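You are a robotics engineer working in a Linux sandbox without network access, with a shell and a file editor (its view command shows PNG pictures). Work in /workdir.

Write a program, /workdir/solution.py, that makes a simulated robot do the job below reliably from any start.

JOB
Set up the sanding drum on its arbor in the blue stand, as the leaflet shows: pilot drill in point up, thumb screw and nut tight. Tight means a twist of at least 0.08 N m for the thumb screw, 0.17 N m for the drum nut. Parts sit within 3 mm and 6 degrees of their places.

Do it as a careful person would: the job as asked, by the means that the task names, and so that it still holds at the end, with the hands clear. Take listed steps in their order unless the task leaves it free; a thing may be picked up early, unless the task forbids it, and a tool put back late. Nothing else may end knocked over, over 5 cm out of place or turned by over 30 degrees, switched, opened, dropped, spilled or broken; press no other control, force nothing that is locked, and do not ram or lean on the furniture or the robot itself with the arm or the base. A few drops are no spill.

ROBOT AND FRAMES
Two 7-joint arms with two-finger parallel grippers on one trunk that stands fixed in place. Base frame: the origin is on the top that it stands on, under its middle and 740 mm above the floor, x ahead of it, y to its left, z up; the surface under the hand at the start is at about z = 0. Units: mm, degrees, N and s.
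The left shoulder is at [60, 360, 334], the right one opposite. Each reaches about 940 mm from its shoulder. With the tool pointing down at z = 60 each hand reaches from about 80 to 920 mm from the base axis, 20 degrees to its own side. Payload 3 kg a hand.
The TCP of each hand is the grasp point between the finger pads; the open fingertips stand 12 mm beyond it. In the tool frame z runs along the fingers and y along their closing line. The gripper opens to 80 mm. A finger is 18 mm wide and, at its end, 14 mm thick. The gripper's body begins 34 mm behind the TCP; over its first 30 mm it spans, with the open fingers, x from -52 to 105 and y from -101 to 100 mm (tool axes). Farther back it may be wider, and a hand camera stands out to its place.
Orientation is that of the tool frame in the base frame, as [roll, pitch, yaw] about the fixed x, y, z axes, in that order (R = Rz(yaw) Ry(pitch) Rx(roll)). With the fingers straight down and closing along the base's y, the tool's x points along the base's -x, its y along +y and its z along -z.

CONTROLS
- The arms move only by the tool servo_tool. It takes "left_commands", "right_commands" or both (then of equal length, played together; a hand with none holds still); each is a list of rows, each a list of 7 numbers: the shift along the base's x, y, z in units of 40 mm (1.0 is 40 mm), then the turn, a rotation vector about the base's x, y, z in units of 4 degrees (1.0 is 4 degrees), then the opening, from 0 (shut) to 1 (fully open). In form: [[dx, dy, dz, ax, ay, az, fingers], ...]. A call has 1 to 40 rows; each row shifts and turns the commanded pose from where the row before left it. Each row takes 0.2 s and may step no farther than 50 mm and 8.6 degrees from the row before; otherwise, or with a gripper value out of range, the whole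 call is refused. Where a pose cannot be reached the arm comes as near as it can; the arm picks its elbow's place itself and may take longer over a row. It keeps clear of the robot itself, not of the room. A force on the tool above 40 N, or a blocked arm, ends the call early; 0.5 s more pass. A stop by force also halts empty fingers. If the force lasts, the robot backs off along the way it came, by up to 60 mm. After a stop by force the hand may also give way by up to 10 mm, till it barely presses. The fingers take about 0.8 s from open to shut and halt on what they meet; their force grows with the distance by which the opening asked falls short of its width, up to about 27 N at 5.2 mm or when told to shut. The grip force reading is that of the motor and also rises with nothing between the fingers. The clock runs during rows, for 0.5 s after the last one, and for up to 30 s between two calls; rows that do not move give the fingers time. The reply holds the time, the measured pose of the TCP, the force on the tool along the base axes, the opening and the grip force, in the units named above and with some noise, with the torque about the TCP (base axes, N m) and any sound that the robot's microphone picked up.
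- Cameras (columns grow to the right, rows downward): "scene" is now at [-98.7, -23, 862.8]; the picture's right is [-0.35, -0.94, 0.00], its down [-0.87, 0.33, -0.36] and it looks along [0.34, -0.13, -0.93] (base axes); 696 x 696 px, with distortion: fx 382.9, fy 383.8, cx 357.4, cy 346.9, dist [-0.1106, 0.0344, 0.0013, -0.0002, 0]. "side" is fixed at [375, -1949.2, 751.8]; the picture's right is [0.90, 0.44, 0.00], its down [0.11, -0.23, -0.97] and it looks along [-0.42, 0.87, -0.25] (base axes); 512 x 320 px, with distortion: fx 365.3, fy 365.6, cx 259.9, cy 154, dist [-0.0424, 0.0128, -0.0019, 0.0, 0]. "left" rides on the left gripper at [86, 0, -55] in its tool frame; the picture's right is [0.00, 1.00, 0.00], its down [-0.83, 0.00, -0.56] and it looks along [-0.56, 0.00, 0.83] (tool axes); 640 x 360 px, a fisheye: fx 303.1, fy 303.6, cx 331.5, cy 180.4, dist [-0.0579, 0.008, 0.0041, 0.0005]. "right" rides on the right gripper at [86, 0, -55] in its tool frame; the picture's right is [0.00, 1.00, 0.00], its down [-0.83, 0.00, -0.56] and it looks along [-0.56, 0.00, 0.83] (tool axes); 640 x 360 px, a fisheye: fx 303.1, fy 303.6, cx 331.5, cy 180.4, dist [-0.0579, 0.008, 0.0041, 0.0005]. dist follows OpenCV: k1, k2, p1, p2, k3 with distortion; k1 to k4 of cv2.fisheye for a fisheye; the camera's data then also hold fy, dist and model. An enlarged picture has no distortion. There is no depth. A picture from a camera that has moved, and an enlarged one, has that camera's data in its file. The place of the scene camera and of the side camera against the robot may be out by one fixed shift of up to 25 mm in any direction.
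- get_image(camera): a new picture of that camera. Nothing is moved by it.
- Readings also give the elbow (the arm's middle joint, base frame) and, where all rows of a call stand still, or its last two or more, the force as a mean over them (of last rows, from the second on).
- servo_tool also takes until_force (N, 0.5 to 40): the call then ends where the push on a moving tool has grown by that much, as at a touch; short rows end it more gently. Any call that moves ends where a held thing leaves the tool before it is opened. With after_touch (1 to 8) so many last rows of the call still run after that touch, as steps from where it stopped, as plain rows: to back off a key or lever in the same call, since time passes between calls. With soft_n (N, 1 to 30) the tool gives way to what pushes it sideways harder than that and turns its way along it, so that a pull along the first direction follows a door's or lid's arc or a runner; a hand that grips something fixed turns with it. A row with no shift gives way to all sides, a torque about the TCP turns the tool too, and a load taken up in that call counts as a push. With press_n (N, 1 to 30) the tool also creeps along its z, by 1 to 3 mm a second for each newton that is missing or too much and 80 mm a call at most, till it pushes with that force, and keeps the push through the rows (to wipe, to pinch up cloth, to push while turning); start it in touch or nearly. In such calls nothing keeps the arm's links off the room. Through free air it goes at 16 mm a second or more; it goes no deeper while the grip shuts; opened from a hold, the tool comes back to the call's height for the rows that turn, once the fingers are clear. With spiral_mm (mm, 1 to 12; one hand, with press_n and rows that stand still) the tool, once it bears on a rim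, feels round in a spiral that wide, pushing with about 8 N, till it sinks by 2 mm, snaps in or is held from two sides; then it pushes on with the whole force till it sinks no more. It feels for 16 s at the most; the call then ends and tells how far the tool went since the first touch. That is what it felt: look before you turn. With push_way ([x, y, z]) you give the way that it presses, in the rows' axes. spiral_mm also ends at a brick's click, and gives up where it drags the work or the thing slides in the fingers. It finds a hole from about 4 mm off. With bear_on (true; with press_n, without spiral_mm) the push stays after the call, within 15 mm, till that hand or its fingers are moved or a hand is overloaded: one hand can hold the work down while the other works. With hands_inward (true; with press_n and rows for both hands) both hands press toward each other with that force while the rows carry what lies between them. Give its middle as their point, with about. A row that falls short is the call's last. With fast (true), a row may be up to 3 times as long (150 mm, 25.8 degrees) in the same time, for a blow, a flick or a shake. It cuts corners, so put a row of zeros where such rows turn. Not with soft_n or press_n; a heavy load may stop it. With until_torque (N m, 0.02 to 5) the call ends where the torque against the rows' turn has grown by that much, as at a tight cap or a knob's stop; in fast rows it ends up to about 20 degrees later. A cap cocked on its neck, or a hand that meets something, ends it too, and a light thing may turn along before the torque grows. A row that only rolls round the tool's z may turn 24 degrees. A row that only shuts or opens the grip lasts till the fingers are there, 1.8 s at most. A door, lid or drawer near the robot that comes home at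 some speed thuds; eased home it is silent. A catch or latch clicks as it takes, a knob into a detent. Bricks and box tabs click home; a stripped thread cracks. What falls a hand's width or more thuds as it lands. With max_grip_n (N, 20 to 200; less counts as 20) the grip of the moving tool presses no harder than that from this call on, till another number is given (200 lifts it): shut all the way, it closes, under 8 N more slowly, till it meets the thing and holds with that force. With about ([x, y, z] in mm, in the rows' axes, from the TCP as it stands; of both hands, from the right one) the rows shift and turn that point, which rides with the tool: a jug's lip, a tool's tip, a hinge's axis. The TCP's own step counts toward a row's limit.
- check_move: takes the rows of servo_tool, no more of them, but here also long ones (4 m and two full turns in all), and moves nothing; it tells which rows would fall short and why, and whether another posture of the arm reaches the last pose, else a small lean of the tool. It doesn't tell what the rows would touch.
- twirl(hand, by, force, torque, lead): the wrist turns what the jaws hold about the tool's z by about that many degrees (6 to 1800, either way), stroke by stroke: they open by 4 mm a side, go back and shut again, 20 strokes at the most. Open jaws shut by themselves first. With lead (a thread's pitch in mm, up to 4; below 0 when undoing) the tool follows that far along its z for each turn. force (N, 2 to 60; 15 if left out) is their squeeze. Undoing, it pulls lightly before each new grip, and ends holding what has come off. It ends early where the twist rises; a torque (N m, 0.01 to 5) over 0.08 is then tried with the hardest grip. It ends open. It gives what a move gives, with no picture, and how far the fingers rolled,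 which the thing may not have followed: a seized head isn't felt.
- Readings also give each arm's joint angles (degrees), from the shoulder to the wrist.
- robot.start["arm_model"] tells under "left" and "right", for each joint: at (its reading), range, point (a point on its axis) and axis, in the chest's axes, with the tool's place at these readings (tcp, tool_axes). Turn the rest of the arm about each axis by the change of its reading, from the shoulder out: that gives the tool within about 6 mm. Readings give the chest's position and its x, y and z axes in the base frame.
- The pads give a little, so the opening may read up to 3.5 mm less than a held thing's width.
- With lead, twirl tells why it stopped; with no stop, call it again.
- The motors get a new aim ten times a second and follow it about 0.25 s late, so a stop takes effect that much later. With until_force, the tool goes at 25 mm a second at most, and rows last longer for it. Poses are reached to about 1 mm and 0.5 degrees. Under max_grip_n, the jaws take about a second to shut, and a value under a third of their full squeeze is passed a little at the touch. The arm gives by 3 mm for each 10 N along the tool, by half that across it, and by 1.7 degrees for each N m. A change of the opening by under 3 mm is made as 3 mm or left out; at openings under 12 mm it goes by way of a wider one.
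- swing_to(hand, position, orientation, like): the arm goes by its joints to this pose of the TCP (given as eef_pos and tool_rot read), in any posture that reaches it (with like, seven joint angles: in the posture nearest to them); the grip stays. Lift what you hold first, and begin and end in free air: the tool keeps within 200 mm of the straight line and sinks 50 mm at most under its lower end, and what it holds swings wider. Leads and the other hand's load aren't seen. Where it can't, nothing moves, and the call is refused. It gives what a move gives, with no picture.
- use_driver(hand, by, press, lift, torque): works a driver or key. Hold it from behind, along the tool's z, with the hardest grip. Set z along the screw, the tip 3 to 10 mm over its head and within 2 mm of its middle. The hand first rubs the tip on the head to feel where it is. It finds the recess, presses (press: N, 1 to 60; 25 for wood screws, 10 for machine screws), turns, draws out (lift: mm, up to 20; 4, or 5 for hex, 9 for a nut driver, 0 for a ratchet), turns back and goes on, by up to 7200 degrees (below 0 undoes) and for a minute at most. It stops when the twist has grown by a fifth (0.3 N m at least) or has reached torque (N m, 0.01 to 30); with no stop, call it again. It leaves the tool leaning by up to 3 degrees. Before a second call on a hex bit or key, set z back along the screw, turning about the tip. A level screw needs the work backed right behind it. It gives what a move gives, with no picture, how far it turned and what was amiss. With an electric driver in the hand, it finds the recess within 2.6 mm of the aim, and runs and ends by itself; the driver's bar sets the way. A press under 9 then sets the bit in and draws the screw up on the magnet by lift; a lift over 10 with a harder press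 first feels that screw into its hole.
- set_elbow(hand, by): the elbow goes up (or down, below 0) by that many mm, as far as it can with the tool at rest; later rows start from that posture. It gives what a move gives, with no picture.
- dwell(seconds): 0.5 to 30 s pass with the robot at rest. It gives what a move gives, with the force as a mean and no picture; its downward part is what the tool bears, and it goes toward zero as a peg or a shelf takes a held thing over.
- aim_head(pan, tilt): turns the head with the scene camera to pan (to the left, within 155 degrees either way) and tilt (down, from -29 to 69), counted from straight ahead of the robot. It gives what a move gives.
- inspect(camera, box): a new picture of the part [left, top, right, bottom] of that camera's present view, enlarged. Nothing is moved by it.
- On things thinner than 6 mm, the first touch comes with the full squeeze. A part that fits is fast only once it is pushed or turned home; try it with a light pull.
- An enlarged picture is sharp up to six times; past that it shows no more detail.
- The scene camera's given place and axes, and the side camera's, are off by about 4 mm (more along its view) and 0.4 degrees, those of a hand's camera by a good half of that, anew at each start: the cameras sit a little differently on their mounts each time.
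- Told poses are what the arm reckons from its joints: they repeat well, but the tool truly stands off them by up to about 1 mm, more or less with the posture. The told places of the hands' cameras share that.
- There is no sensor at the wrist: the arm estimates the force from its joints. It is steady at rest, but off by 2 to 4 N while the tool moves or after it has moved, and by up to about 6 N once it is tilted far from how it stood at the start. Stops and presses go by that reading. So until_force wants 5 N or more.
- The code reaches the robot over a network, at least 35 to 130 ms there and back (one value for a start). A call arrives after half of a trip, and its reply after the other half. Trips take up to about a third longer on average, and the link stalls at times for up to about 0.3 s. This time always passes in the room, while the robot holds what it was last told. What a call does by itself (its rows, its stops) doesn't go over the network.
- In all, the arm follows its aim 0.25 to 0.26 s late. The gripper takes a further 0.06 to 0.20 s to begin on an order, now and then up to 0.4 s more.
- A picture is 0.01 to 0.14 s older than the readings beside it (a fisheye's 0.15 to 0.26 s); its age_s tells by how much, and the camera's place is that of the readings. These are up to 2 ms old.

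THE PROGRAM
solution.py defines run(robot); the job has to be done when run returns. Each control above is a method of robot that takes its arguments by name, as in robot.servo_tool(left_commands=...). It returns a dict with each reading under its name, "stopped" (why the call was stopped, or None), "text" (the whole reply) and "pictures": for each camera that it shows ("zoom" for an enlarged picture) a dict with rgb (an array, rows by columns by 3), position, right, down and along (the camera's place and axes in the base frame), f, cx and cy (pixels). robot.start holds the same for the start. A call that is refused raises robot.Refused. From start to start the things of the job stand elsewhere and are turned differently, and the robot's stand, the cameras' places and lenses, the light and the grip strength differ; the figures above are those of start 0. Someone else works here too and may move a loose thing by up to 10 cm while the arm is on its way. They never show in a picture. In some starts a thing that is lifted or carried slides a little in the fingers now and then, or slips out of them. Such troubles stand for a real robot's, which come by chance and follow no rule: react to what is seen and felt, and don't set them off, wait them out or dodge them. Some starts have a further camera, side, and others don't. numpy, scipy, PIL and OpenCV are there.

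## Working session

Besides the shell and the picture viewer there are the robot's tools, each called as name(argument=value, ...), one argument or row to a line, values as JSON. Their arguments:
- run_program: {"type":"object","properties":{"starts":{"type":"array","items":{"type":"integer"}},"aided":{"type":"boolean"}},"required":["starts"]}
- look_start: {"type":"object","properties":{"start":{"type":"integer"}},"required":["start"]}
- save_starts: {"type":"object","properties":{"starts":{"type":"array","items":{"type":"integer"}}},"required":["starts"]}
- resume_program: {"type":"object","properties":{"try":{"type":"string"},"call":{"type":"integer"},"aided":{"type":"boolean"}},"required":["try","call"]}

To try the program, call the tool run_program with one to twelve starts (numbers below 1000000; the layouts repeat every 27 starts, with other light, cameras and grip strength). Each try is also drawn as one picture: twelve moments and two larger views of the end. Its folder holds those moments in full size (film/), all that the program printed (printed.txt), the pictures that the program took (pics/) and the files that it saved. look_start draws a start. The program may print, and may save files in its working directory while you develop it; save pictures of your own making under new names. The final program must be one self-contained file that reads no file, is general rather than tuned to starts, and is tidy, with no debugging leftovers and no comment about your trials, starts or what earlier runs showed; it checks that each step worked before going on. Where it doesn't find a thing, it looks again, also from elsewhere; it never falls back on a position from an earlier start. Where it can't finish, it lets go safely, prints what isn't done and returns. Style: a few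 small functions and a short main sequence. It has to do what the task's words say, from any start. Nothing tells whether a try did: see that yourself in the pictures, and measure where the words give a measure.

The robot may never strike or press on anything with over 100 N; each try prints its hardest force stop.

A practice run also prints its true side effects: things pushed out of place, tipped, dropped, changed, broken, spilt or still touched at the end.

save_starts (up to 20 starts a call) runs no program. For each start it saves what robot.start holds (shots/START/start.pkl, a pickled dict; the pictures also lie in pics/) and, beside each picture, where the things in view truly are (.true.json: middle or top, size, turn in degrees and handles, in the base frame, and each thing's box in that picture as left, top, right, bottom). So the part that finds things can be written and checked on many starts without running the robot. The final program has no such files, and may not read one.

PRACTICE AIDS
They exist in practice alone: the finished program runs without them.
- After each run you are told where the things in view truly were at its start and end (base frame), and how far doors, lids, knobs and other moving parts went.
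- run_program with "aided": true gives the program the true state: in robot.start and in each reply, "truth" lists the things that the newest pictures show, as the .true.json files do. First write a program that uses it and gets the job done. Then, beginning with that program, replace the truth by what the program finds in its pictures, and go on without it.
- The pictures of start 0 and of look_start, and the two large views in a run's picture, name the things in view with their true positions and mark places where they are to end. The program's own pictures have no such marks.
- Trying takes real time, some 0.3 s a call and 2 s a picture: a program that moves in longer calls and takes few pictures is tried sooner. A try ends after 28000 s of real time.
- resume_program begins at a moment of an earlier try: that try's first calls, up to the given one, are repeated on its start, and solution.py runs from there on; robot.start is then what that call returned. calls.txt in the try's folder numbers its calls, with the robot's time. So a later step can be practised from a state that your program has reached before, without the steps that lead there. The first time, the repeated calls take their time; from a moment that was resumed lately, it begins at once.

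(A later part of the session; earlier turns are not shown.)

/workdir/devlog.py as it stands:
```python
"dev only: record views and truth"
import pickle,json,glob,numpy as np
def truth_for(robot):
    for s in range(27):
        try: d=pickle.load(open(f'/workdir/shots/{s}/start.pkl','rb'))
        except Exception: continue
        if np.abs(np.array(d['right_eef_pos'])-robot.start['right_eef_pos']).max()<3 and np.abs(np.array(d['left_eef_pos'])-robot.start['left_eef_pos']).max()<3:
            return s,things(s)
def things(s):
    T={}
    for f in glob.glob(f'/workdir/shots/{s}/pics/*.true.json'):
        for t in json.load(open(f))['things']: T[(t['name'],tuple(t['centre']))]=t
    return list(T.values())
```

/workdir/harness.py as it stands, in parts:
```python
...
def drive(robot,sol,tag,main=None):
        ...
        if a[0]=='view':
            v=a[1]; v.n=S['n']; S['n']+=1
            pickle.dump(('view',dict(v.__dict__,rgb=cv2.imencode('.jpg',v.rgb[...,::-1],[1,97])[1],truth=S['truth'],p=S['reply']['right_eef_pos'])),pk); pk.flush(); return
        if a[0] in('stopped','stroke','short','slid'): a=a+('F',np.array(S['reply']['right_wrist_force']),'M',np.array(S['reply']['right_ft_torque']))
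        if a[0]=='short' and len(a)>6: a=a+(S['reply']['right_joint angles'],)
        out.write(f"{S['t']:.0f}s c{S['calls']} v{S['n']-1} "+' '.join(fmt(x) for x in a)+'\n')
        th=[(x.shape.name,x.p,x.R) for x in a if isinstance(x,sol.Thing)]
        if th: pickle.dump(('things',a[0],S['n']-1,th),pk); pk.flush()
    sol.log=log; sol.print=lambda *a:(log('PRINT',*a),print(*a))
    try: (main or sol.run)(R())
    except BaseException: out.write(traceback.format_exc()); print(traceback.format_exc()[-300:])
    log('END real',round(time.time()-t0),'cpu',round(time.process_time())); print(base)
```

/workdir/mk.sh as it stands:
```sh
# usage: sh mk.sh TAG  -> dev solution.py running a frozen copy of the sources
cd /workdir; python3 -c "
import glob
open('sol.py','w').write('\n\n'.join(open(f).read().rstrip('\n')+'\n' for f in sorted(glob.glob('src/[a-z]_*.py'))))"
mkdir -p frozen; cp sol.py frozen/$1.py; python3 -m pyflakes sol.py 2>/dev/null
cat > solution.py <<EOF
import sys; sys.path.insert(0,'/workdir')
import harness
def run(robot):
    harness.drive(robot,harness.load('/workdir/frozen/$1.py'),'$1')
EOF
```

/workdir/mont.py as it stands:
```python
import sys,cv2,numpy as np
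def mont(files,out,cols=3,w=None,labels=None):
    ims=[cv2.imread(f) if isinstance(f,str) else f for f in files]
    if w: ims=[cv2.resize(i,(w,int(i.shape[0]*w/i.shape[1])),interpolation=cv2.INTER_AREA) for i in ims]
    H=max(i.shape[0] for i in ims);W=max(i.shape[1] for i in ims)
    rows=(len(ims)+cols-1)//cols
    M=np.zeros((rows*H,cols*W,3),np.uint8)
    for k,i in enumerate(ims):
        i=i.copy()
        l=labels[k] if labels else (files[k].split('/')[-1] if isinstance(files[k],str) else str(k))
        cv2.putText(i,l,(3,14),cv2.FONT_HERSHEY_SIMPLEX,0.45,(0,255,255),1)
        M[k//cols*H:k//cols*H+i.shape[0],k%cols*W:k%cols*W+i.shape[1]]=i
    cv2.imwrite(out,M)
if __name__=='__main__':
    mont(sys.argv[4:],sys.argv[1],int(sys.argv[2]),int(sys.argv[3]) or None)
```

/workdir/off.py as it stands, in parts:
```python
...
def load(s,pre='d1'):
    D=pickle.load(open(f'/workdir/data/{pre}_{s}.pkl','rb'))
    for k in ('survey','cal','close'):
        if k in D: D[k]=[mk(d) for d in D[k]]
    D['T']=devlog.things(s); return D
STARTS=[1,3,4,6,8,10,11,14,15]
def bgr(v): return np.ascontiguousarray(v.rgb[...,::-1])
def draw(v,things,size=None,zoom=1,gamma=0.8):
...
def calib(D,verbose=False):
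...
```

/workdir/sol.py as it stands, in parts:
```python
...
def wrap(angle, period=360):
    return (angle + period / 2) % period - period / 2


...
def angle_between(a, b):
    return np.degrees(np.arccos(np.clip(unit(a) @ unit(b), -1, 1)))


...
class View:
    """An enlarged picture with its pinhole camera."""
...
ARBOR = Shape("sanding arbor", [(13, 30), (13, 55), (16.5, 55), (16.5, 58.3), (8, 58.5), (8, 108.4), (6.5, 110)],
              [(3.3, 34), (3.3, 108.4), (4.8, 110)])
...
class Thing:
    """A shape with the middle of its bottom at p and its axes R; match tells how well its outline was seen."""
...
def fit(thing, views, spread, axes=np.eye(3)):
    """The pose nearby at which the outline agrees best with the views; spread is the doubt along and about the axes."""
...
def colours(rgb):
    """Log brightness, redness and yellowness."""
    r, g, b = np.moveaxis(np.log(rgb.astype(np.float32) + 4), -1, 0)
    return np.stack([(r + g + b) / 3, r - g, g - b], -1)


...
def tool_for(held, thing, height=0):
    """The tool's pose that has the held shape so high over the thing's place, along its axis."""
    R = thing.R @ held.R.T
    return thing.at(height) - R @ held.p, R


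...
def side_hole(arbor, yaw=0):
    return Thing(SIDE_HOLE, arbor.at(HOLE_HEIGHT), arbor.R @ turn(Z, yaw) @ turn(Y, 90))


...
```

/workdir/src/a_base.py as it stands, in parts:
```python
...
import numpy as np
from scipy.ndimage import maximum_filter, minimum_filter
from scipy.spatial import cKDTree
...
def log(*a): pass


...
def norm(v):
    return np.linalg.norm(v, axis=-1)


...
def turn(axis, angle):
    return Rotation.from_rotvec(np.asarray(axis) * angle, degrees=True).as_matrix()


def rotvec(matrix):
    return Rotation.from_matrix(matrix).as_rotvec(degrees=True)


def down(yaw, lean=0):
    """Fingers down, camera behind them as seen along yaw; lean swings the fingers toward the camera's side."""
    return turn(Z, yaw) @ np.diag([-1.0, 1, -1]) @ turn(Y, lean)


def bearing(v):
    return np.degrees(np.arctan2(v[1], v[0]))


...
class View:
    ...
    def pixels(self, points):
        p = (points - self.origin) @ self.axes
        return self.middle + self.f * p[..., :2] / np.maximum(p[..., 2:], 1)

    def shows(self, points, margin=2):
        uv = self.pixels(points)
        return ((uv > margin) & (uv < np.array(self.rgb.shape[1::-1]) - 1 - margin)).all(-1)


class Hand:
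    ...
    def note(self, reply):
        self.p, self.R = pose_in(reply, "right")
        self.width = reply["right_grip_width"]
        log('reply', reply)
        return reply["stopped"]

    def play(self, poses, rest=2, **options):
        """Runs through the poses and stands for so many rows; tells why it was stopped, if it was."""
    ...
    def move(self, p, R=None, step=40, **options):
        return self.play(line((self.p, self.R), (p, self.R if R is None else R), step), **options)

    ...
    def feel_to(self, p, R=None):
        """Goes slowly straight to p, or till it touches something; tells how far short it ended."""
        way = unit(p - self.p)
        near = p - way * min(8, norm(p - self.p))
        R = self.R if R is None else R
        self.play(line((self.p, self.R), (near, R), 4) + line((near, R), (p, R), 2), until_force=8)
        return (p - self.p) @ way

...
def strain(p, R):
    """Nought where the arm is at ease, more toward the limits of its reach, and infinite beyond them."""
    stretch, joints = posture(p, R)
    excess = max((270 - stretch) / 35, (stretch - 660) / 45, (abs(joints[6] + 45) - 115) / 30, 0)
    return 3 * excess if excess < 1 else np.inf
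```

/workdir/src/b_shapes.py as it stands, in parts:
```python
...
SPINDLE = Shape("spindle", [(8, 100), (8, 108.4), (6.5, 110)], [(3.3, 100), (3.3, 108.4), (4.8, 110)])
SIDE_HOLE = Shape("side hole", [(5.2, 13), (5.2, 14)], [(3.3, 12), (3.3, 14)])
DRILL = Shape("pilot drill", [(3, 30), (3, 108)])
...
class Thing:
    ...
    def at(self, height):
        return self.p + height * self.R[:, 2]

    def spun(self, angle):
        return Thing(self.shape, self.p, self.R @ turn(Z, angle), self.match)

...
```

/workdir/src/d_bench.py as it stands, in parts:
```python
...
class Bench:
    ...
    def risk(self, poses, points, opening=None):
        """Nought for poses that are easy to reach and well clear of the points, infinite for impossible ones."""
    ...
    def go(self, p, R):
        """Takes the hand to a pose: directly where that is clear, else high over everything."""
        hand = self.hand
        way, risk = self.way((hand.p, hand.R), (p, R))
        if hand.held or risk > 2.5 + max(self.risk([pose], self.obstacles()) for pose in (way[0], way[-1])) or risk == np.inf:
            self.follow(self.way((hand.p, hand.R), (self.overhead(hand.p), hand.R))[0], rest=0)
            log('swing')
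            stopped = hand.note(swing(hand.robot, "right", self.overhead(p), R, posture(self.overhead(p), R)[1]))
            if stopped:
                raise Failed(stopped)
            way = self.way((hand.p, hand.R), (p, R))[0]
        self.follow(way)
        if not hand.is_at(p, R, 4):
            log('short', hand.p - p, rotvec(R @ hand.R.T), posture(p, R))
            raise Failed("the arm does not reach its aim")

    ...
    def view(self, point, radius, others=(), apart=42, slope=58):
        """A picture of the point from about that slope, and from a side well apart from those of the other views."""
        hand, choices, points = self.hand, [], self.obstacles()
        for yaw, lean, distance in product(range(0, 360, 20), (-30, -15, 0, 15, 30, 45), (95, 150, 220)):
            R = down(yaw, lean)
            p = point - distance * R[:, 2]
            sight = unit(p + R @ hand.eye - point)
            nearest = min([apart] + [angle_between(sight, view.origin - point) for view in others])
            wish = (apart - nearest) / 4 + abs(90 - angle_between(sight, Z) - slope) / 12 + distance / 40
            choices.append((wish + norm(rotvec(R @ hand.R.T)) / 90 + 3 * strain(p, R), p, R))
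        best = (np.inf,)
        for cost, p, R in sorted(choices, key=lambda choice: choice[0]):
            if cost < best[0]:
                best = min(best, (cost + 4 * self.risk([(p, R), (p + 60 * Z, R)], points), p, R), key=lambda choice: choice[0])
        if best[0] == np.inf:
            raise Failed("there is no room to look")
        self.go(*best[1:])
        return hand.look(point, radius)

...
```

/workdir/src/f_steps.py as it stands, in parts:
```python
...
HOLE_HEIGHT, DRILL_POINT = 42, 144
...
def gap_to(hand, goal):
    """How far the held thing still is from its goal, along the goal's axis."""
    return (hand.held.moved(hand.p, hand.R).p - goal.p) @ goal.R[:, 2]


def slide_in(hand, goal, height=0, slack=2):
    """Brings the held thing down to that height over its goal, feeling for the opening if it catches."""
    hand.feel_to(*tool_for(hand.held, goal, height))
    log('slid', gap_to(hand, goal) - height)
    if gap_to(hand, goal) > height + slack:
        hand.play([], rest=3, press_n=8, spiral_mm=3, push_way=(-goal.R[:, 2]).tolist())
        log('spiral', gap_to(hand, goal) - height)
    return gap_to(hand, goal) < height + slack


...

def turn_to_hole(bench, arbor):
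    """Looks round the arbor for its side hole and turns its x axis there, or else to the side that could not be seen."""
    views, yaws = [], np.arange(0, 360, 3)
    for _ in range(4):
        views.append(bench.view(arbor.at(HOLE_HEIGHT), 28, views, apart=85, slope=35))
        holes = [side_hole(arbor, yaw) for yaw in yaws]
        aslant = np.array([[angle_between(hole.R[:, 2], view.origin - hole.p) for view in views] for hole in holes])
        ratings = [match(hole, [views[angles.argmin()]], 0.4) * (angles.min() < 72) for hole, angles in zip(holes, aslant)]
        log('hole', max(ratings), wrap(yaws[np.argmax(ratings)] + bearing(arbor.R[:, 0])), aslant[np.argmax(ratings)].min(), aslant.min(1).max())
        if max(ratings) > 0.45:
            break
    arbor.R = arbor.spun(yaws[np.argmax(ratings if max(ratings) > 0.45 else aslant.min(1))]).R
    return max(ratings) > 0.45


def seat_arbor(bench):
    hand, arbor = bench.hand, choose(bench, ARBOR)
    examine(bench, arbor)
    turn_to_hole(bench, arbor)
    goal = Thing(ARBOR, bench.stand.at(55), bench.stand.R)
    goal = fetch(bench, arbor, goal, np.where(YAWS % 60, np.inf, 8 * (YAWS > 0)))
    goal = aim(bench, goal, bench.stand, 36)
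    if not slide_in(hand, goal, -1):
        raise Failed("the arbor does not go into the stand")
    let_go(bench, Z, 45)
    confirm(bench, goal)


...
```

run_program(
  starts=[2],
  aided=true,
)

```text
start 2: the program ran to its end; ended at 112 s after 59 calls; force stops 0; side effects: none; picture: runs/019_start2/film.png
truly, at the start (base frame, mm): sanding arbor middle [275.0, -83.0, 55.0], turned 160.0 degrees; pilot drill middle [305.0, 60.0, 59.0], turned 90.0 degrees; wide washer middle [396.0, 136.0, 2.0], turned 81.0 degrees; rubber ring middle [292.0, -241.0, 6.0], turned -49.0 degrees; rubber ring middle [156.0, -154.0, 6.0], turned 82.0 degrees; rubber ring middle [440.0, -94.0, 6.0], turned 6.0 degrees; sanding sleeve middle [255.0, -146.0, 18.0], turned -97.0 degrees; brass washer middle [449.0, -197.0, 2.0], turned 118.0 degrees; thumb screw middle [305.0, 10.0, 34.0], turned 90.0 degrees; drum nut middle [433.0, -291.0, 6.0], turned -2.0 degrees; leaflet middle [616.0, -42.0, 133.0], turned -89.0 degrees; spur plate middle [442.0, 290.0, 14.0], turned -90.0 degrees; inner plate middle [355.0, 290.0, 14.0], turned -90.0 degrees
truly, at the end (base frame, mm): sanding arbor middle [275.0, -83.0, 55.0], turned 160.0 degrees; pilot drill middle [305.0, 60.0, 59.0], turned 90.0 degrees; wide washer middle [396.0, 136.0, 2.0], turned 81.0 degrees; rubber ring middle [292.0, -241.0, 6.0], turned -49.0 degrees; rubber ring middle [156.0, -154.0, 6.0], turned 82.0 degrees; rubber ring middle [440.0, -94.0, 6.0], turned 6.0 degrees; sanding sleeve middle [255.0, -146.0, 18.0], turned -97.0 degrees; brass washer middle [449.0, -197.0, 2.0], turned 118.0 degrees; thumb screw middle [305.0, 10.0, 34.0], turned 90.0 degrees; drum nut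 middle [433.0, -291.0, 6.0], turned -2.0 degrees; leaflet middle [616.0, -42.0, 133.0], turned -89.0 degrees; inner plate middle [280.0, 290.0, 14.0], turned -90.0 degrees; inner plate middle [355.0, 290.0, 14.0], turned -90.0 degrees; spur plate middle [442.0, 290.0, 14.0], turned -90.0 degrees
 "/workdir/frozen/a1.py", line 696, in place_risks
    points = bench.obstacles(without=[bench.stand, *bench.mounted] * (goal.p[2] > 20) + [goal])
                                     ~~~~~~~~~~~~~~~~~~~~~~~~~~~~~~^~~~~~~~~~~~~~~~~~
TypeError: can't multiply sequence by non-int of type 'numpy.bool'

/workdir/logs/a1_2
```

```bash
cd /workdir && cat logs/a1_2.txt | cut -c1-200 | head -40; sed -i 's/\[bench.stand, \*bench.mounted\] \* (goal.p\[2\] > 20) + \[goal\]/[bench.stand, *bench.mounted] if goal.p[2] > 20 else ()/' src/e_handling.py; tail -3 runs/019_start2/calls.txt | cut -c1-200; head -3 runs/019_start2/calls.txt | cut -c1-150
```

```text
21s c18 v7 swing
25s c23 v9 swing
32s c28 v11 swing
48s c38 v15 swing
54s c42 v16 swing
57s c45 v17 stands [0.49 0.52 0.40 0.35 0.56 0.58] -90.49
57s c45 v17 stand <stand [ 355.2 -134.6    0. ] t0.0 m0.00> [-0.34  0.65 -2.7  -0.01  0.2  -0.04]
57s c45 v17 found <washer [ 448.6 -196.2   -0.6] t0.9 m0.96 err[-0.4  0.8 -1.1] T(t0 y118)>
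57s c45 v17 found <washer [395.8 137.6  -0.7] t0.4 m0.93 err[-0.2  1.7 -1.2] T(t0 y81)>
57s c45 v17 found <screw [303.5   7.9  20.6] t8.8 m0.88 err[-0.8 -0.4 -1.6] T(t0 y90)>
57s c45 v17 found <nut [ 433.7 -289.3   -0.5] t8.7 m0.85 err[ 0.   1.2 -1.1] T(t0 y-2)>
57s c45 v17 found <sleeve [ 255.3 -144.6   -0.9] t1.0 m0.81 err[ 0.5  1.3 -0.9] T(t0 y-97)>
57s c45 v17 found <ring [ 156.4 -152.7   -0.8] t0.2 m0.73 err[ 0.4  1.3 -0.8] T(t0 y82)>
57s c45 v17 found <arbor [274.1 -80.8  -0.9] t0.7 m0.71 err[-0.6  1.6 -0.9] T(t0 y160)>
57s c45 v17 found <ring [ 291.5 -239.8   -0.7] t3.1 m0.68 err[-0.2  1.  -0.7] T(t0 y-49)>
57s c45 v17 found <ring [440.5 -93.1  -0.2] t3.1 m0.64 err[ 0.2  0.7 -0.2] T(t0 y6)>
57s c45 v17 found <drill [304.8  62.2   1.8] t0.7 m0.67 err[-0.2  1.6 -2.2] T(t0 y90)>
87s c48 v18 swing
94s c51 v19 examined <arbor [274.4 -82.5   0.2] t0.3 m0.65 err[-0.4  0.6  0.2] T(t0 y160)>
97s c53 v20 hole 0.09 -69.00 71.89 149.35
103s c55 v21 hole 0.19 159.00 68.94 89.86
109s c57 v22 hole 0.19 159.00 68.94 89.86
112s c59 v23 hole 0.19 159.00 68.94 89.86
Traceback (most recent call last):
  File "/workdir/harness.py", line 50, in drive
    try: (main or sol.run)(R())
         ~~~~~~~~~~~~~~~~~^^^^^
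  File "/workdir/frozen/a1.py", line 1004, in run
    seat_arbor(bench)
    ~~~~~~~~~~^^^^^^^
  File "/workdir/frozen/a1.py", line 903, in seat_arbor
    goal = fetch(bench, arbor, goal, np.where(YAWS % 60, np.inf, 8 * (YAWS > 0)))
  File "/workdir/frozen/a1.py", line 833, in fetch
    held = plan_grip(bench, thing, goal, spin_costs, stroke)
  File "/workdir/frozen/a1.py", line 707, in plan_grip
    places = place_risks(bench, held_at(thing.shape, 0, lean), goal, stroke)
  File "/workdir/frozen/a1.py", line 696, in place_risks
    points = bench.obstacles(without=[bench.stand, *bench.mounted] * (goal.p[2] > 20) + [goal])
                                     ~~~~~~~~~~~~~~~~~~~~~~~~~~~~~~^~~~~~~~~~~~~~~~~~
TypeError: can't multiply sequence by non-int of type 'numpy.bool'
57 109.4 s inspect
58 112.2 s servo_tool
59 112.3 s inspect
1 2.6 s servo_tool
2 6.1 s swing_to
3 7.2 s dwell
```

```bash
cd /workdir && cat >> off.py <<'E'
SHAPES={s.name:s for s in globals().values() if isinstance(s,Shape)}
def logged(name):
    V={}; T=[]
    with open(f'/workdir/logs/{name}.pkl','rb') as f:
        while True:
            try: r=pickle.load(f)
            except Exception: break
            if r[0]=='view':
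                d=r[1]; v=View.__new__(View); v.__dict__.update(d); v.rgb=np.ascontiguousarray(cv2.imdecode(d['rgb'],1)[...,::-1]); v.fields={}; V[d['n']]=v
            else: T.append((r[1],r[2],[Thing(SHAPES[n],p,R) for n,p,R in r[3]]))
    return V,T
E
cat > vw.py <<'E'
# python3 vw.py LOG cols width n n n... : views with the things logged at them
from off import *
V,T=logged(sys.argv[1]); ims=[]; ns=[]
for a in sys.argv[4:]:
    ns+=range(int(a.split('-')[0]),int(a.split('-')[-1])+1)
for n in ns:
    th=[t for k,m,ts in T for t in ts if m==n or (m==n+1 and k in('examined','confirm'))]
    ims.append(draw(V[n],th))
mont(ims,'v/a.png',int(sys.argv[2]),int(sys.argv[3]),labels=[str(n) for n in ns])
E
python3 vw.py a1_2 3 480 18-23; wc -l sol.py
```

```text
1009 sol.py
```

View /workdir/v/a.png

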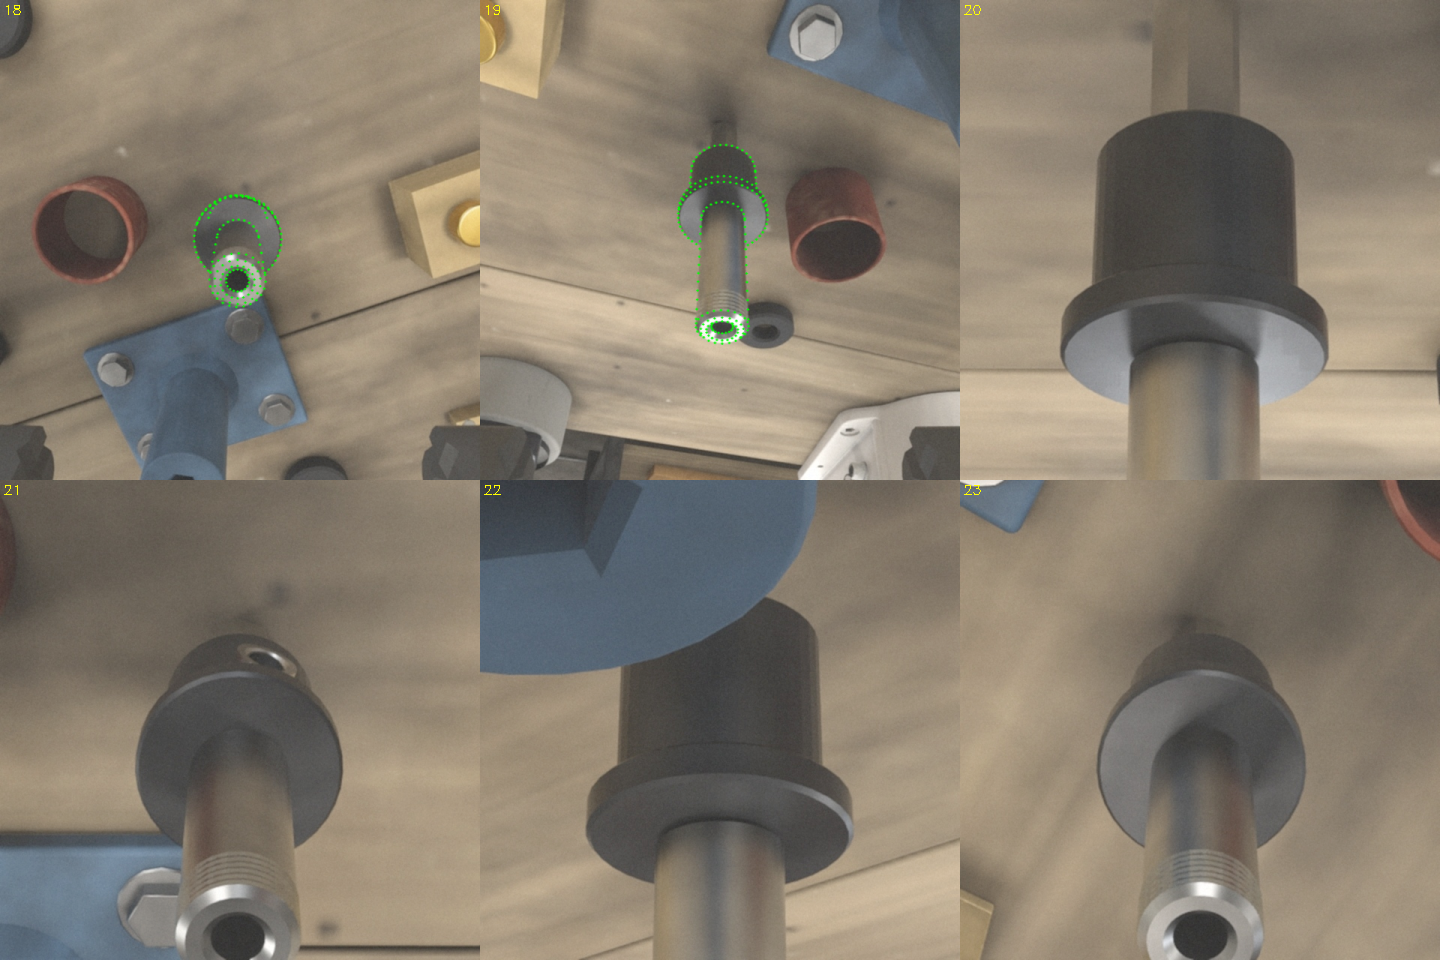

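```bash
cd /workdir && cat > t1.py <<'E'
from off import *
ims=[];lab=[]
def flat(v,t,yaw,d):
    a,z=np.meshgrid(np.linspace(-10,10,300),np.linspace(52,32,300))
    R=t.R@turn(Z,yaw)
    uv=v.pixels(t.p+np.dstack([d+0*a,a,z])@R.T).astype(np.float32)
    im=cv2.remap((255*(bgr(v)/255.)**.6).astype(np.uint8),uv,None,cv2.INTER_CUBIC)
    for r in (3.3,5.2): cv2.circle(im,(150,150),int(r*15),(0,255,0),1)
    return im
V,T=logged('a1_2'); t=[ts[0] for k,n,ts in T if k=='examined'][0]
L=[(V[21],t,160-bearing(t.R[:,0]),'2')]
for s,i in ((8,1),(10,0),(14,0)):
    D=load(s); calib(D)
    T=[t for t in D['T'] if t['name']=='sanding arbor'][0]
    V=[v for v in D['close'] if v.name=='sanding arbor']
    t=fit(Thing(ARBOR,np.array(T['centre'])-55*Z),V,[2,2,0,0,0,0]); L.append((V[i],t,T['yaw'],str(s)))
for d in (13,14):
    for v,t,y,s in L: ims.append(flat(v,t,y,d)); lab.append(f'{s} {d}')
mont(ims,'v/a.png',4,300,labels=lab)
E
python3 t1.py; ls runs/008_start0/pics runs/009_start0/pics | head -30
```

```text
runs/008_start0/pics:
051_zoom.json
051_zoom.png
058_zoom.json
058_zoom.png
062_zoom.json
062_zoom.png
067_zoom.json
067_zoom.png
071_zoom.json
071_zoom.png
073_zoom.json
073_zoom.png
076_zoom.json
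076_zoom.png

runs/009_start0/pics:
072_zoom.json
072_zoom.png
076_zoom.json
076_zoom.png
080_zoom.json
080_zoom.png
083_zoom.json
083_zoom.png
090_zoom.json
090_zoom.png
093_zoom.json
093_zoom.png
097_zoom.json
```

View /workdir/v/a.png

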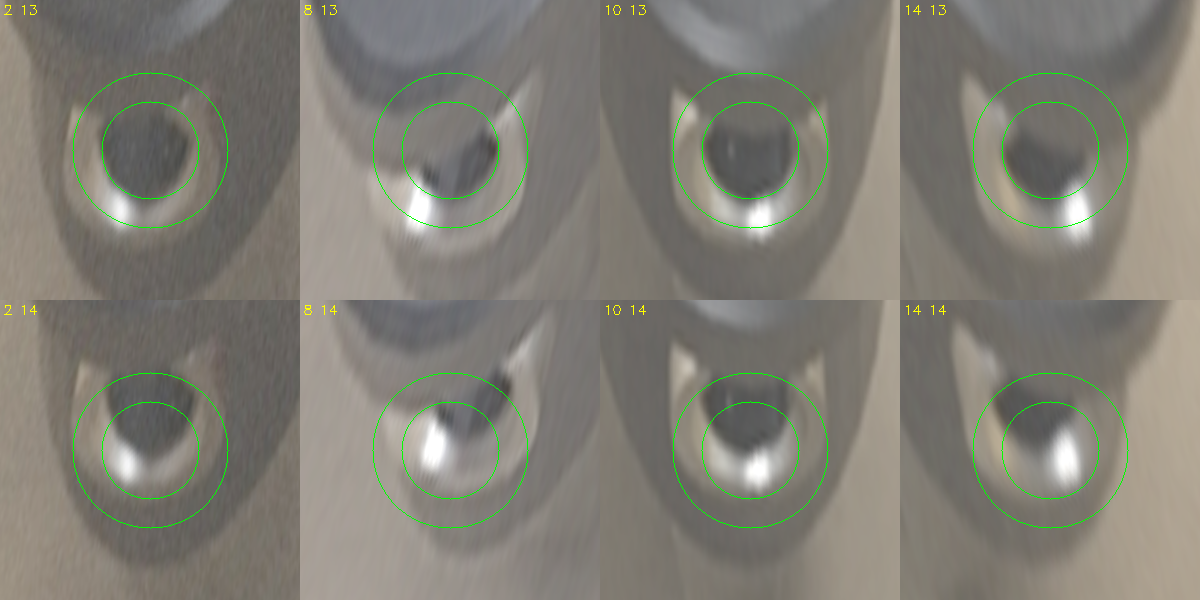

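```bash
cd /workdir && cat > t1.py <<'E'
from off import *
import sol
V,T=logged('a1_2'); t=[ts[0] for k,n,ts in T if k=='examined'][0]; t.R=np.eye(3)
L=[(V[i],t,160,f'2/{i}') for i in range(18,24)]
for s in STARTS:
    D=load(s); calib(D)
    T=[t for t in D['T'] if t['name']=='sanding arbor'][0]
    V=[v for v in D['close'] if v.name=='sanding arbor']
    t=fit(Thing(ARBOR,(np.array(T['centre'])-55*Z).round()),V,[2,2,0,0,0,0]); L+=[(v,t,T['yaw'],str(s)) for v in V]
for a in L: a[0].fields={}
pickle.dump(L,open('data/holes.pkl','wb'))
E
python3 t1.py; cat > t2.py <<'E'
from off import *
L=pickle.load(open('data/holes.pkl','rb'))
yaws=np.arange(0,360,2)
a=np.radians(np.arange(-100,101,20))
RINGP=np.c_[4.2*np.cos(a),4.2*np.sin(a),13.2+0*a]
CORE=np.c_[1.5*np.cos(a),1.8*np.sin(a),12.8+0*a]
OUT=np.c_[7*np.cos(a*.7),7*np.sin(a*.7),np.sqrt(169-(7*np.sin(a*.7))**2)]
def score(hole,v,b):
    m=[]
    for P in (RINGP,CORE,OUT):
        uv=v.pixels(hole.p+P@hole.R.T).astype(np.float32)
        m.append(cv2.remap(b,uv[None],None,cv2.INTER_LINEAR)[0])
    return min(np.mean(np.minimum(m[0]-m[1],.5)),np.mean(np.minimum(m[0]-m[2],.5)))
for v,t,y,s in L:
    b=cv2.blur(colours(v.rgb)[...,0],(3,3))
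    H=[side_hole(t,k) for k in yaws]
    an=np.array([angle_between(h.R[:,2],v.origin-h.p) for h in H])
    sc=np.array([score(h,v,b) if a<80 else 0 for h,a in zip(H,an)])
    near=abs(wrap(yaws-y))<15
    print(s,'rel',round(wrap(y-bearing(v.origin-t.p))),'ang',round(an[near].mean()),'true',sc[near].max().round(2),wrap(yaws[near][sc[near].argmax()]-y),'false',sc[~near].max().round(2))
E
python3 t2.py
```

```text
2/18 rel 2 ang 78 true -0.13 6.0 false 0.0
2/19 rel 140 ang 118 true 0.0 -14.0 false 0.11
2/20 rel 160 ang 143 true 0.0 -14.0 false 0.3
2/21 rel -19 ang 69 true 0.35 -6.0 false 0.17
2/22 rel -160 ang 143 true 0.0 -14.0 false 0.12
2/23 rel -141 ang 107 true 0.0 -14.0 false 0.09
1 rel 173 ang 110 true 0.0 -14.0 false 0.06
1 rel -116 ang 99 true 0.0 -14.0 false 0.06
3 rel -116 ang 96 true 0.0 -13.0 false 0.05
3 rel -10 ang 75 true 0.1 -1.0 false 0.05
4 rel 130 ang 103 true 0.0 -13.0 false 0.04
4 rel -161 ang 110 true 0.0 -13.0 false 0.05
6 rel -69 ang 85 true 0.0 -14.0 false 0.09
6 rel 38 ang 79 true 0.0 -12.0 false 0.07
8 rel -108 ang 96 true 0.0 -13.0 false 0.05
8 rel -38 ang 74 true 0.22 1.0 false 0.12
10 rel 7 ang 70 true 0.33 3.0 false 0.04
10 rel 78 ang 86 true 0.0 -13.0 false 0.04
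11 rel -150 ang 103 true 0.0 -14.0 false 0.01
11 rel -44 ang 79 true 0.0 -14.0 false 0.05
14 rel 31 ang 72 true 0.28 -4.0 false 0.09
14 rel 100 ang 94 true 0.0 -14.0 false 0.05
15 rel 116 ang 99 true 0.0 -4.0 false 0.03
15 rel -174 ang 110 true 0.0 -4.0 false 0.0
```

```bash
cd /workdir && python3 - <<'E'
def sub(p,a,b):
    s=open(p).read(); assert a in s,(p,a); open(p,'w').write(s.replace(a,b))
p='src/d_bench.py'
sub(p,'''        for yaw, lean, distance in product(range(0, 360, 20), (-30, -15, 0, 15, 30, 45), (95, 150, 220)):
            R = down(yaw, lean)
            p = point - distance * R[:, 2]
''','''        around = points[norm((points - point)[:, :2]) > 25] - point
        around = around[norm(around) < 150]
        for yaw, lean, offset in product(range(0, 360, 20), range(-15, 50, 15), ((0, 0, 95), (0, 0, 150), (0, 0, 220), (-70, 0, 55))):
            R = down(yaw, lean)
            p = point - R @ offset
''')
sub(p,'''            wish = (apart - nearest) / 4 + abs(90 - angle_between(sight, Z) - slope) / 12 + distance / 40
            choices.append((wish + norm(rotvec(R @ hand.R.T)) / 90 + 3 * strain(p, R), p, R))
''','''            hidden = ((around @ sight > 10) & (norm(np.cross(around, sight)) < 12)).any()
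            wish = (apart - nearest) / 4 + abs(90 - angle_between(sight, Z) - slope) / 6 + norm(offset - hand.eye) / 40
            choices.append((wish + 10 * hidden + norm(rotvec(R @ hand.R.T)) / 90, p, R))
''')
sub(p,"cost + 4 * self.risk([(p, R), (p + 60 * Z, R)], points)","cost + 3 * self.risk([(p, R), (p + 60 * Z, R)], points)")
sub(p,"log('swing')","log('swing', risk)")
p='src/b_shapes.py'
sub(p,'''[(5.2, 13), (5.2, 14)], [(3.3, 12), (3.3, 14)]''','''[(5.2, 13), (5.2, 13.5)], [(3.2, 12.7)]''')
p='src/f_steps.py'
s=open(p).read(); a=s.index('def turn_to_hole'); b=s.index('def seat_arbor')
s=s[:a]+'''def hole_contrast(hole, view):
    """How much brighter the lower part of the hole's countersink is than both the hole and the hub round it."""
    if not view.shows(hole.at(13), 60) or abs(wrap(bearing(hole.R[:, 2]) - bearing(view.origin - hole.p))) > 52:
        return np.nan
    angle = np.radians(np.arange(-100, 101, 5))
    arcs = [np.c_[r * np.cos(a), r * np.sin(a), np.sqrt(13.2 ** 2 - (r * np.sin(a)) ** 2)]
            for r, a in ((4.2, angle), (1.6, angle), (7, 0.7 * angle))]
    u, v = np.moveaxis(view.pixels(hole.p + np.array(arcs) @ hole.R.T).round().astype(int), -1, 0)
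    ring, core, hub = colours(view.rgb[v, u])[..., 0]
    return min(np.minimum(ring - core, 0.35).mean(), np.minimum(ring - hub, 0.35).mean())


def turn_to_hole(bench, arbor):
    """Looks round the arbor for its side hole and turns its x axis there, or else to the side that could not be seen."""
    views, yaws, contrast = [], np.arange(0, 360, 2), np.full(180, np.nan)
    while len(views) < 5 and not (contrast > 0.17).any():
        views.append(bench.view(arbor.at(HOLE_HEIGHT), 28, views, apart=75, slope=35))
        contrast = np.fmax(contrast, [hole_contrast(side_hole(arbor, yaw), views[-1]) for yaw in yaws])
        log('hole', np.nanmax(contrast), wrap(yaws[np.nanargmax(contrast)] + bearing(arbor.R[:, 0])), np.isnan(contrast).sum() * 2, arbor)
    likely = gaussian_filter1d(np.nan_to_num(contrast, nan=0.08), 2, mode="wrap")
    arbor.R = arbor.spun(yaws[likely.argmax()]).R
    return (contrast > 0.17).any()


'''+s[b:]
open(p,'w').write(s)
sub('src/a_base.py',"import maximum_filter,","import gaussian_filter1d, maximum_filter,")
sub(p,'''def slide_in(hand, goal, height=0, slack=2):
    """Brings the held thing down to that height over its goal, feeling for the opening if it catches."""
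    hand.feel_to(*tool_for(hand.held, goal, height))
    log('slid', gap_to(hand, goal) - height)
    if gap_to(hand, goal) > height + slack:
        hand.play([], rest=3, press_n=8, spiral_mm=3, push_way=(-goal.R[:, 2]).tolist())
''','''def slide_in(hand, goal, height=0, slack=2, twists=()):
    """Brings the held thing down to that height over its goal; if it catches, tries the twists and feels for the opening."""
    press = dict(press_n=7, push_way=(-goal.R[:, 2]).tolist())
    hand.feel_to(*tool_for(hand.held, goal, height))
    log('slid', gap_to(hand, goal) - height)
    caught = gap_to(hand, goal)
    for angle in twists:
        if height + slack < gap_to(hand, goal) > caught - 3:
            hand.move(*tool_for(hand.held, goal.spun(angle), gap_to(hand, goal)), rest=4, **press)
            log('twisted', angle, gap_to(hand, goal) - height)
    if gap_to(hand, goal) > height + slack:
        hand.play([], rest=3, spiral_mm=3, **press)
''')
sub(p,"if not slide_in(hand, goal, -1):","if not slide_in(hand, goal, -1, 3, [sign * angle for angle in range(5, 31, 5) for sign in (1, -1)]):")
E
cat >> harness.py <<'E'
def checkpoint(sol,S,base):
    "wrap the steps so that the bench is pickled before each"
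    def wrap(name):
        f=getattr(sol,name)
        def g(bench,*a,**k):
            r,bench.hand.robot=bench.hand.robot,None
            pickle.dump(bench,open(f"{base}_c{S['calls']}.state",'wb')); bench.hand.robot=r
            sol.log('STEP',name,*[getattr(x,'name',x) for x in a if not callable(x)]); return f(bench,*a,**k)
        setattr(sol,name,g)
    for n in ('seat_arbor','insert_drill','tighten_screw','stack','tighten_nut'): wrap(n)
def restore(robot,sol,path):
    class U(pickle.Unpickler):
        pass
    bench=pickle.load(open(path,'rb')); bench.hand.robot=robot
    shapes={s.name:s for s in vars(sol).values() if isinstance(s,sol.Shape)}
    for t in bench.loose+bench.mounted+bench.decoys+[bench.stand]: t.shape=shapes[t.shape.name]
    bench.hand.note(robot.dwell(seconds=0.5)); return bench
E
sed -i 's/^    sol.log=log; /    checkpoint(sol,S,base); sol.log=log; /' harness.py; sh mk.sh a2
```

```text
(no output)
```

run_program(
  starts=[2],
  aided=true,
)

```text
start 2: the program ran to its end; ended at 218 s after 109 calls; force stops 0; side effects: sa drill is still touched; picture: runs/020_start2/film.png
truly, at the start (base frame, mm): sanding arbor middle [275.0, -83.0, 55.0], turned 160.0 degrees; pilot drill middle [305.0, 60.0, 59.0], turned 90.0 degrees; wide washer middle [396.0, 136.0, 2.0], turned 81.0 degrees; rubber ring middle [292.0, -241.0, 6.0], turned -49.0 degrees; rubber ring middle [156.0, -154.0, 6.0], turned 82.0 degrees; rubber ring middle [440.0, -94.0, 6.0], turned 6.0 degrees; sanding sleeve middle [255.0, -146.0, 18.0], turned -97.0 degrees; brass washer middle [449.0, -197.0, 2.0], turned 118.0 degrees; thumb screw middle [305.0, 10.0, 34.0], turned 90.0 degrees; drum nut middle [433.0, -291.0, 6.0], turned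 -2.0 degrees; leaflet middle [616.0, -42.0, 133.0], turned -89.0 degrees; spur plate middle [442.0, 290.0, 14.0], turned -90.0 degrees; inner plate middle [355.0, 290.0, 14.0], turned -90.0 degrees
truly, at the end (base frame, mm): sanding arbor middle [355.0, -135.0, 110.0], turned -26.0 degrees; pilot drill middle [360.0, -137.0, 220.0], turned 99.0 degrees; wide washer middle [396.0, 136.0, 2.0], turned 81.0 degrees; rubber ring middle [292.0, -241.0, 6.0], turned -49.0 degrees; rubber ring middle [156.0, -154.0, 6.0], turned 82.0 degrees; rubber ring middle [440.0, -94.0, 6.0], turned 6.0 degrees; sanding sleeve middle [255.0, -146.0, 18.0], turned -97.0 degrees; brass washer middle [449.0, -197.0, 2.0], turned 118.0 degrees; thumb screw middle [305.0, 10.0, 34.0], turned 90.0 degrees; drum nut middle [433.0, -291.0, 6.0], turned -2.0 degrees; leaflet middle [616.0, -42.0, 133.0], turned -89.0 degrees; chain roller middle [250.0, 621.0, 13.0], turned 90.0 degrees
able(x)]); return f(bench,*a,**k)
                                                                                      ~^^^^^^^^^^^^^^
  File "/workdir/frozen/a2.py", line 939, in insert_drill
    raise Failed("the drill does not go into the arbor")
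sol.Failed: the drill does not go into the arbor

/workdir/logs/a2_2
```

```bash
cd /workdir && grep -v found logs/a2_2.txt | cut -c1-210
```

```text
20s c18 v7 swing inf
25s c23 v9 swing inf
32s c28 v11 swing inf
48s c38 v15 swing inf
54s c42 v16 swing inf
56s c45 v17 stands [0.49 0.52 0.39 0.35 0.56 0.58] -89.37
56s c45 v17 stand <stand [ 355.3 -134.5    0. ] t0.0 m0.00> [-0.23  0.87 -2.74  0.08  0.17 -0.04]
56s c45 v17 STEP seat_arbor
87s c49 v19 examined <arbor [275.  -82.4   0.2] t0.0 m0.60 err[-0.   0.6  0.2] T(t0 y160)>
91s c51 v20 hole -0.02 -68.00 256 <arbor [275.  -82.4   0. ] t0.0 m0.71 err[0.  0.6 0. ] T(t0 y160)>
96s c53 v21 hole 0.15 158.00 152 <arbor [275.  -82.4   0. ] t0.0 m0.71 err[0.  0.6 0. ] T(t0 y160)>
98s c54 v21 swing inf
106s c57 v22 hole 0.15 158.00 72 <arbor [275.  -82.4   0. ] t0.0 m0.71 err[0.  0.6 0. ] T(t0 y160)>
108s c59 v23 hole 0.15 158.00 72 <arbor [275.  -82.4   0. ] t0.0 m0.71 err[0.  0.6 0. ] T(t0 y160)>
112s c61 v24 hole 0.15 158.00 36 <arbor [275.  -82.4   0. ] t0.0 m0.71 err[0.  0.6 0. ] T(t0 y160)>
112s c61 v24 plan sanding arbor 0.64 0.00
115s c63 v25 last look <arbor [275.  -82.4   0. ] t0.0 m0.60 err[-0.   0.6  0. ] T(t0 y160)> [-0.07  0.04  0.  ]
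123s c68 v25 short 0.11 F [0.1 0.1 1.7] M [-0.04 -0.04  0.04]
125s c69 v25 gripped 15.70 [  0.1   0.  102.1]
127s c71 v26 in hand <arbor [275.8 -82.5  66.1] t0.3 m0.49 err[ 1.   0.7 -0.9] T(t0 y160)> [-1.03  0.11  1.43] [-0.02  0.27 -0.  ]
129s c72 v26 swing 0.36
136s c75 v27 in hand <arbor [ 329.7 -138.5  100.2] t0.1 m0.53 err[-1.1  0.6 -0.8] T(t0 y-38)> [ 0.36 -0.44 -0.34] [ 0.01 -0.09  0.  ]
136s c76 v28 holder <stand [ 354.6 -134.5    0. ] t0.0 m0.53> [-0.67  0.01  0.  ]
141s c79 v28 stopped stopped in row 5 (right hand): the force on the tool changed by as much as was asked; the commanded pose now lies on the row's line, as far along as the tool got [ 356.  -134.6  184.8] F [ 
141s c79 v28 slid 27.62 F [ 0.2  1.  -0.4] M [-0.01 -0.11 -0.07]
143s c80 v28 twisted 5 22.12
162s c81 v28 spiral -0.68
171s c87 v30 confirm <arbor [ 355.3 -134.5   54.7] t0.1 m0.58 err[ 0.3  0.4 -0.3] T(t0 y-30)> [ 0.73  0.03 -0.29]
171s c87 v30 STEP insert_drill
178s c91 v32 examined <drill [305.1  61.    3. ] t0.4 m0.50 err[ 0.4  0.7 -1. ] T(t0 y90)>
178s c91 v32 plan pilot drill 0.00 0.00
179s c93 v33 last look <drill [304.4  60.9   3. ] t0.4 m0.50 err[-0.3  0.6 -1. ] T(t0 y90)> [-0.71 -0.15  0.  ]
185s c95 v33 short -0.01 F [-1.2  0.2  2.8] M [ 0.03 -0.23 -0.01]
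186s c96 v33 gripped 5.40 [-0.44  0.   90.98]
188s c98 v34 in hand <drill [318.4  60.6  81.6] t17.1 m0.54 err[-2.8  0.7 -0.9] T(t0 y90)> [14.56 -0.04 -2.5 ] [-0.4  17.54  0.01]
190s c99 v34 swing 0
194s c102 v35 in hand <drill [ 309.7 -134.3  179. ] t15.7 m0.45 err[-7.4  1.3 -2. ] T(t17 y90)> [-18.63  -0.96   5.45] [  0.54 -15.44  -0.05]
194s c103 v36 holder <spindle [ 354.4 -134.4   54.7] t0.0 m0.51 err[-0.6  0.6 -0.3] T(t0 y-30)> [-0.96  0.09  0.  ]
201s c108 v36 stopped stopped in row 4 (right hand): the force on the tool changed by as much as was asked; the commanded pose now lies on the row's line, as far along as the tool got [ 361.5 -135.1  254.9] F [
201s c108 v36 slid 74.46 F [-0.2  0.1  1.8] M [-0.03 -0.09 -0.06]
218s c109 v36 spiral 73.54
Traceback (most recent call last):
  File "/workdir/harness.py", line 50, in drive
    try: (main or sol.run)(R())
         ~~~~~~~~~~~~~~~~~^^^^^
  File "/workdir/frozen/a2.py", line 1023, in run
    insert_drill(bench)
    ~~~~~~~~~~~~^^^^^^^
  File "/workdir/harness.py", line 60, in g
    sol.log('STEP',name,*[getattr(x,'name',x) for x in a if not callable(x)]); return f(bench,*a,**k)
                                                                                      ~^^^^^^^^^^^^^^
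  File "/workdir/frozen/a2.py", line 939, in insert_drill
    raise Failed("the drill does not go into the arbor")
sol.Failed: the drill does not go into the arbor
218s c109 v36 END real 301 cpu 33
```

```bash
cd /workdir && cat > t2.py <<'E'
from off import *
L=pickle.load(open('data/holes.pkl','rb'))
V,T=logged('a2_2'); t=[ts[0] for k,n,ts in T if k=='hole'][0]; t.R=np.eye(3)
L+=[(V[i],t,160,f'a2/{i}') for i in range(20,25)]
yaws=np.arange(0,360,2)
def hc(hole,view,rr,rc,z0,d,span):
    if not view.shows(hole.at(13), 60) or abs(wrap(bearing(hole.R[:, 2]) - bearing(view.origin - hole.p))) > 52: return np.nan
    angle = np.radians(np.linspace(-span, span, 41))
    arcs = [np.c_[z0+r * np.cos(a), r * np.sin(a), np.sqrt(dd ** 2 - (r * np.sin(a)) ** 2)] for r, a,dd in ((rr, angle,d), (rc, angle,12.8), (7, 0.7 * angle,13))]
    u, v = np.moveaxis(view.pixels(hole.p + np.array(arcs) @ hole.R.T).round().astype(int), -1, 0)
    ring, core, hub = colours(view.rgb[v, u])[..., 0]
    return min(np.minimum(ring - core, 0.5).mean(), np.minimum(ring - hub, 0.5).mean())
for par in ((4.2,1.6,0,13.2,100),(4.1,1.2,0,13.6,100),(4,1,0,13.6,70),(4,1,0.5,13.6,90),(4,1,0,14,90)):
  out=[];F=[]
  for v,t,y,s in L:
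    sc=np.array([hc(side_hole(t,k),v,*par) for k in yaws]); near=abs(wrap(yaws-y))<20
    if np.isfinite(sc[abs(wrap(yaws-y))<2]).any(): 
        g=gaussian_filter1d(np.nan_to_num(sc),2,mode='wrap')
        out.append(f'{s}:{np.nanmax(sc[near]):.2f}/{wrap(yaws[near][g[near].argmax()]-y):.0f}')
    F.append(np.nanmax(np.r_[0,sc[~near]]))
  print(par,*out,np.sort(F)[-3:])
E
python3 t2.py; python3 vw.py a2_2 4 400 21 22 26 27 28 34 35 36
```

```text
(4.2, 1.6, 0, 13.2, 100) 2/18:-0.13/18 2/21:0.37/-4 3:-0.06/9 6:-0.05/18 8:0.11/1 10:0.33/-1 11:0.03/8 14:0.26/-2 a2/21:0.07/-4 [0.04 0.04 0.06]
(4.1, 1.2, 0, 13.6, 100) 2/18:-0.14/8 2/21:0.26/-4 3:0.06/-9 6:0.03/-18 8:0.18/5 10:0.28/-1 11:0.04/8 14:0.27/-4 a2/21:0.28/-2 [0.08 0.09 0.11]
(4, 1, 0, 13.6, 70) 2/18:-0.11/8 2/21:0.27/-2 3:0.07/-15 6:0.07/-18 8:0.18/5 10:0.37/-5 11:0.02/8 14:0.27/-4 a2/21:0.30/-2 [0.11 0.13 0.17]
(4, 1, 0.5, 13.6, 90) 2/18:-0.10/8 2/21:0.23/-4 3:0.08/-13 6:0.04/-18 8:0.22/5 10:0.32/-5 11:0.04/8 14:0.29/-4 a2/21:0.37/-2 [0.09 0.13 0.14]
(4, 1, 0, 14, 90) 2/18:-0.07/4 2/21:0.08/-4 3:0.08/-19 6:0.12/-2 8:0.04/-19 10:0.12/-5 11:0.10/8 14:0.12/-4 a2/21:0.36/0 [0.18 0.18 0.2 ]
```

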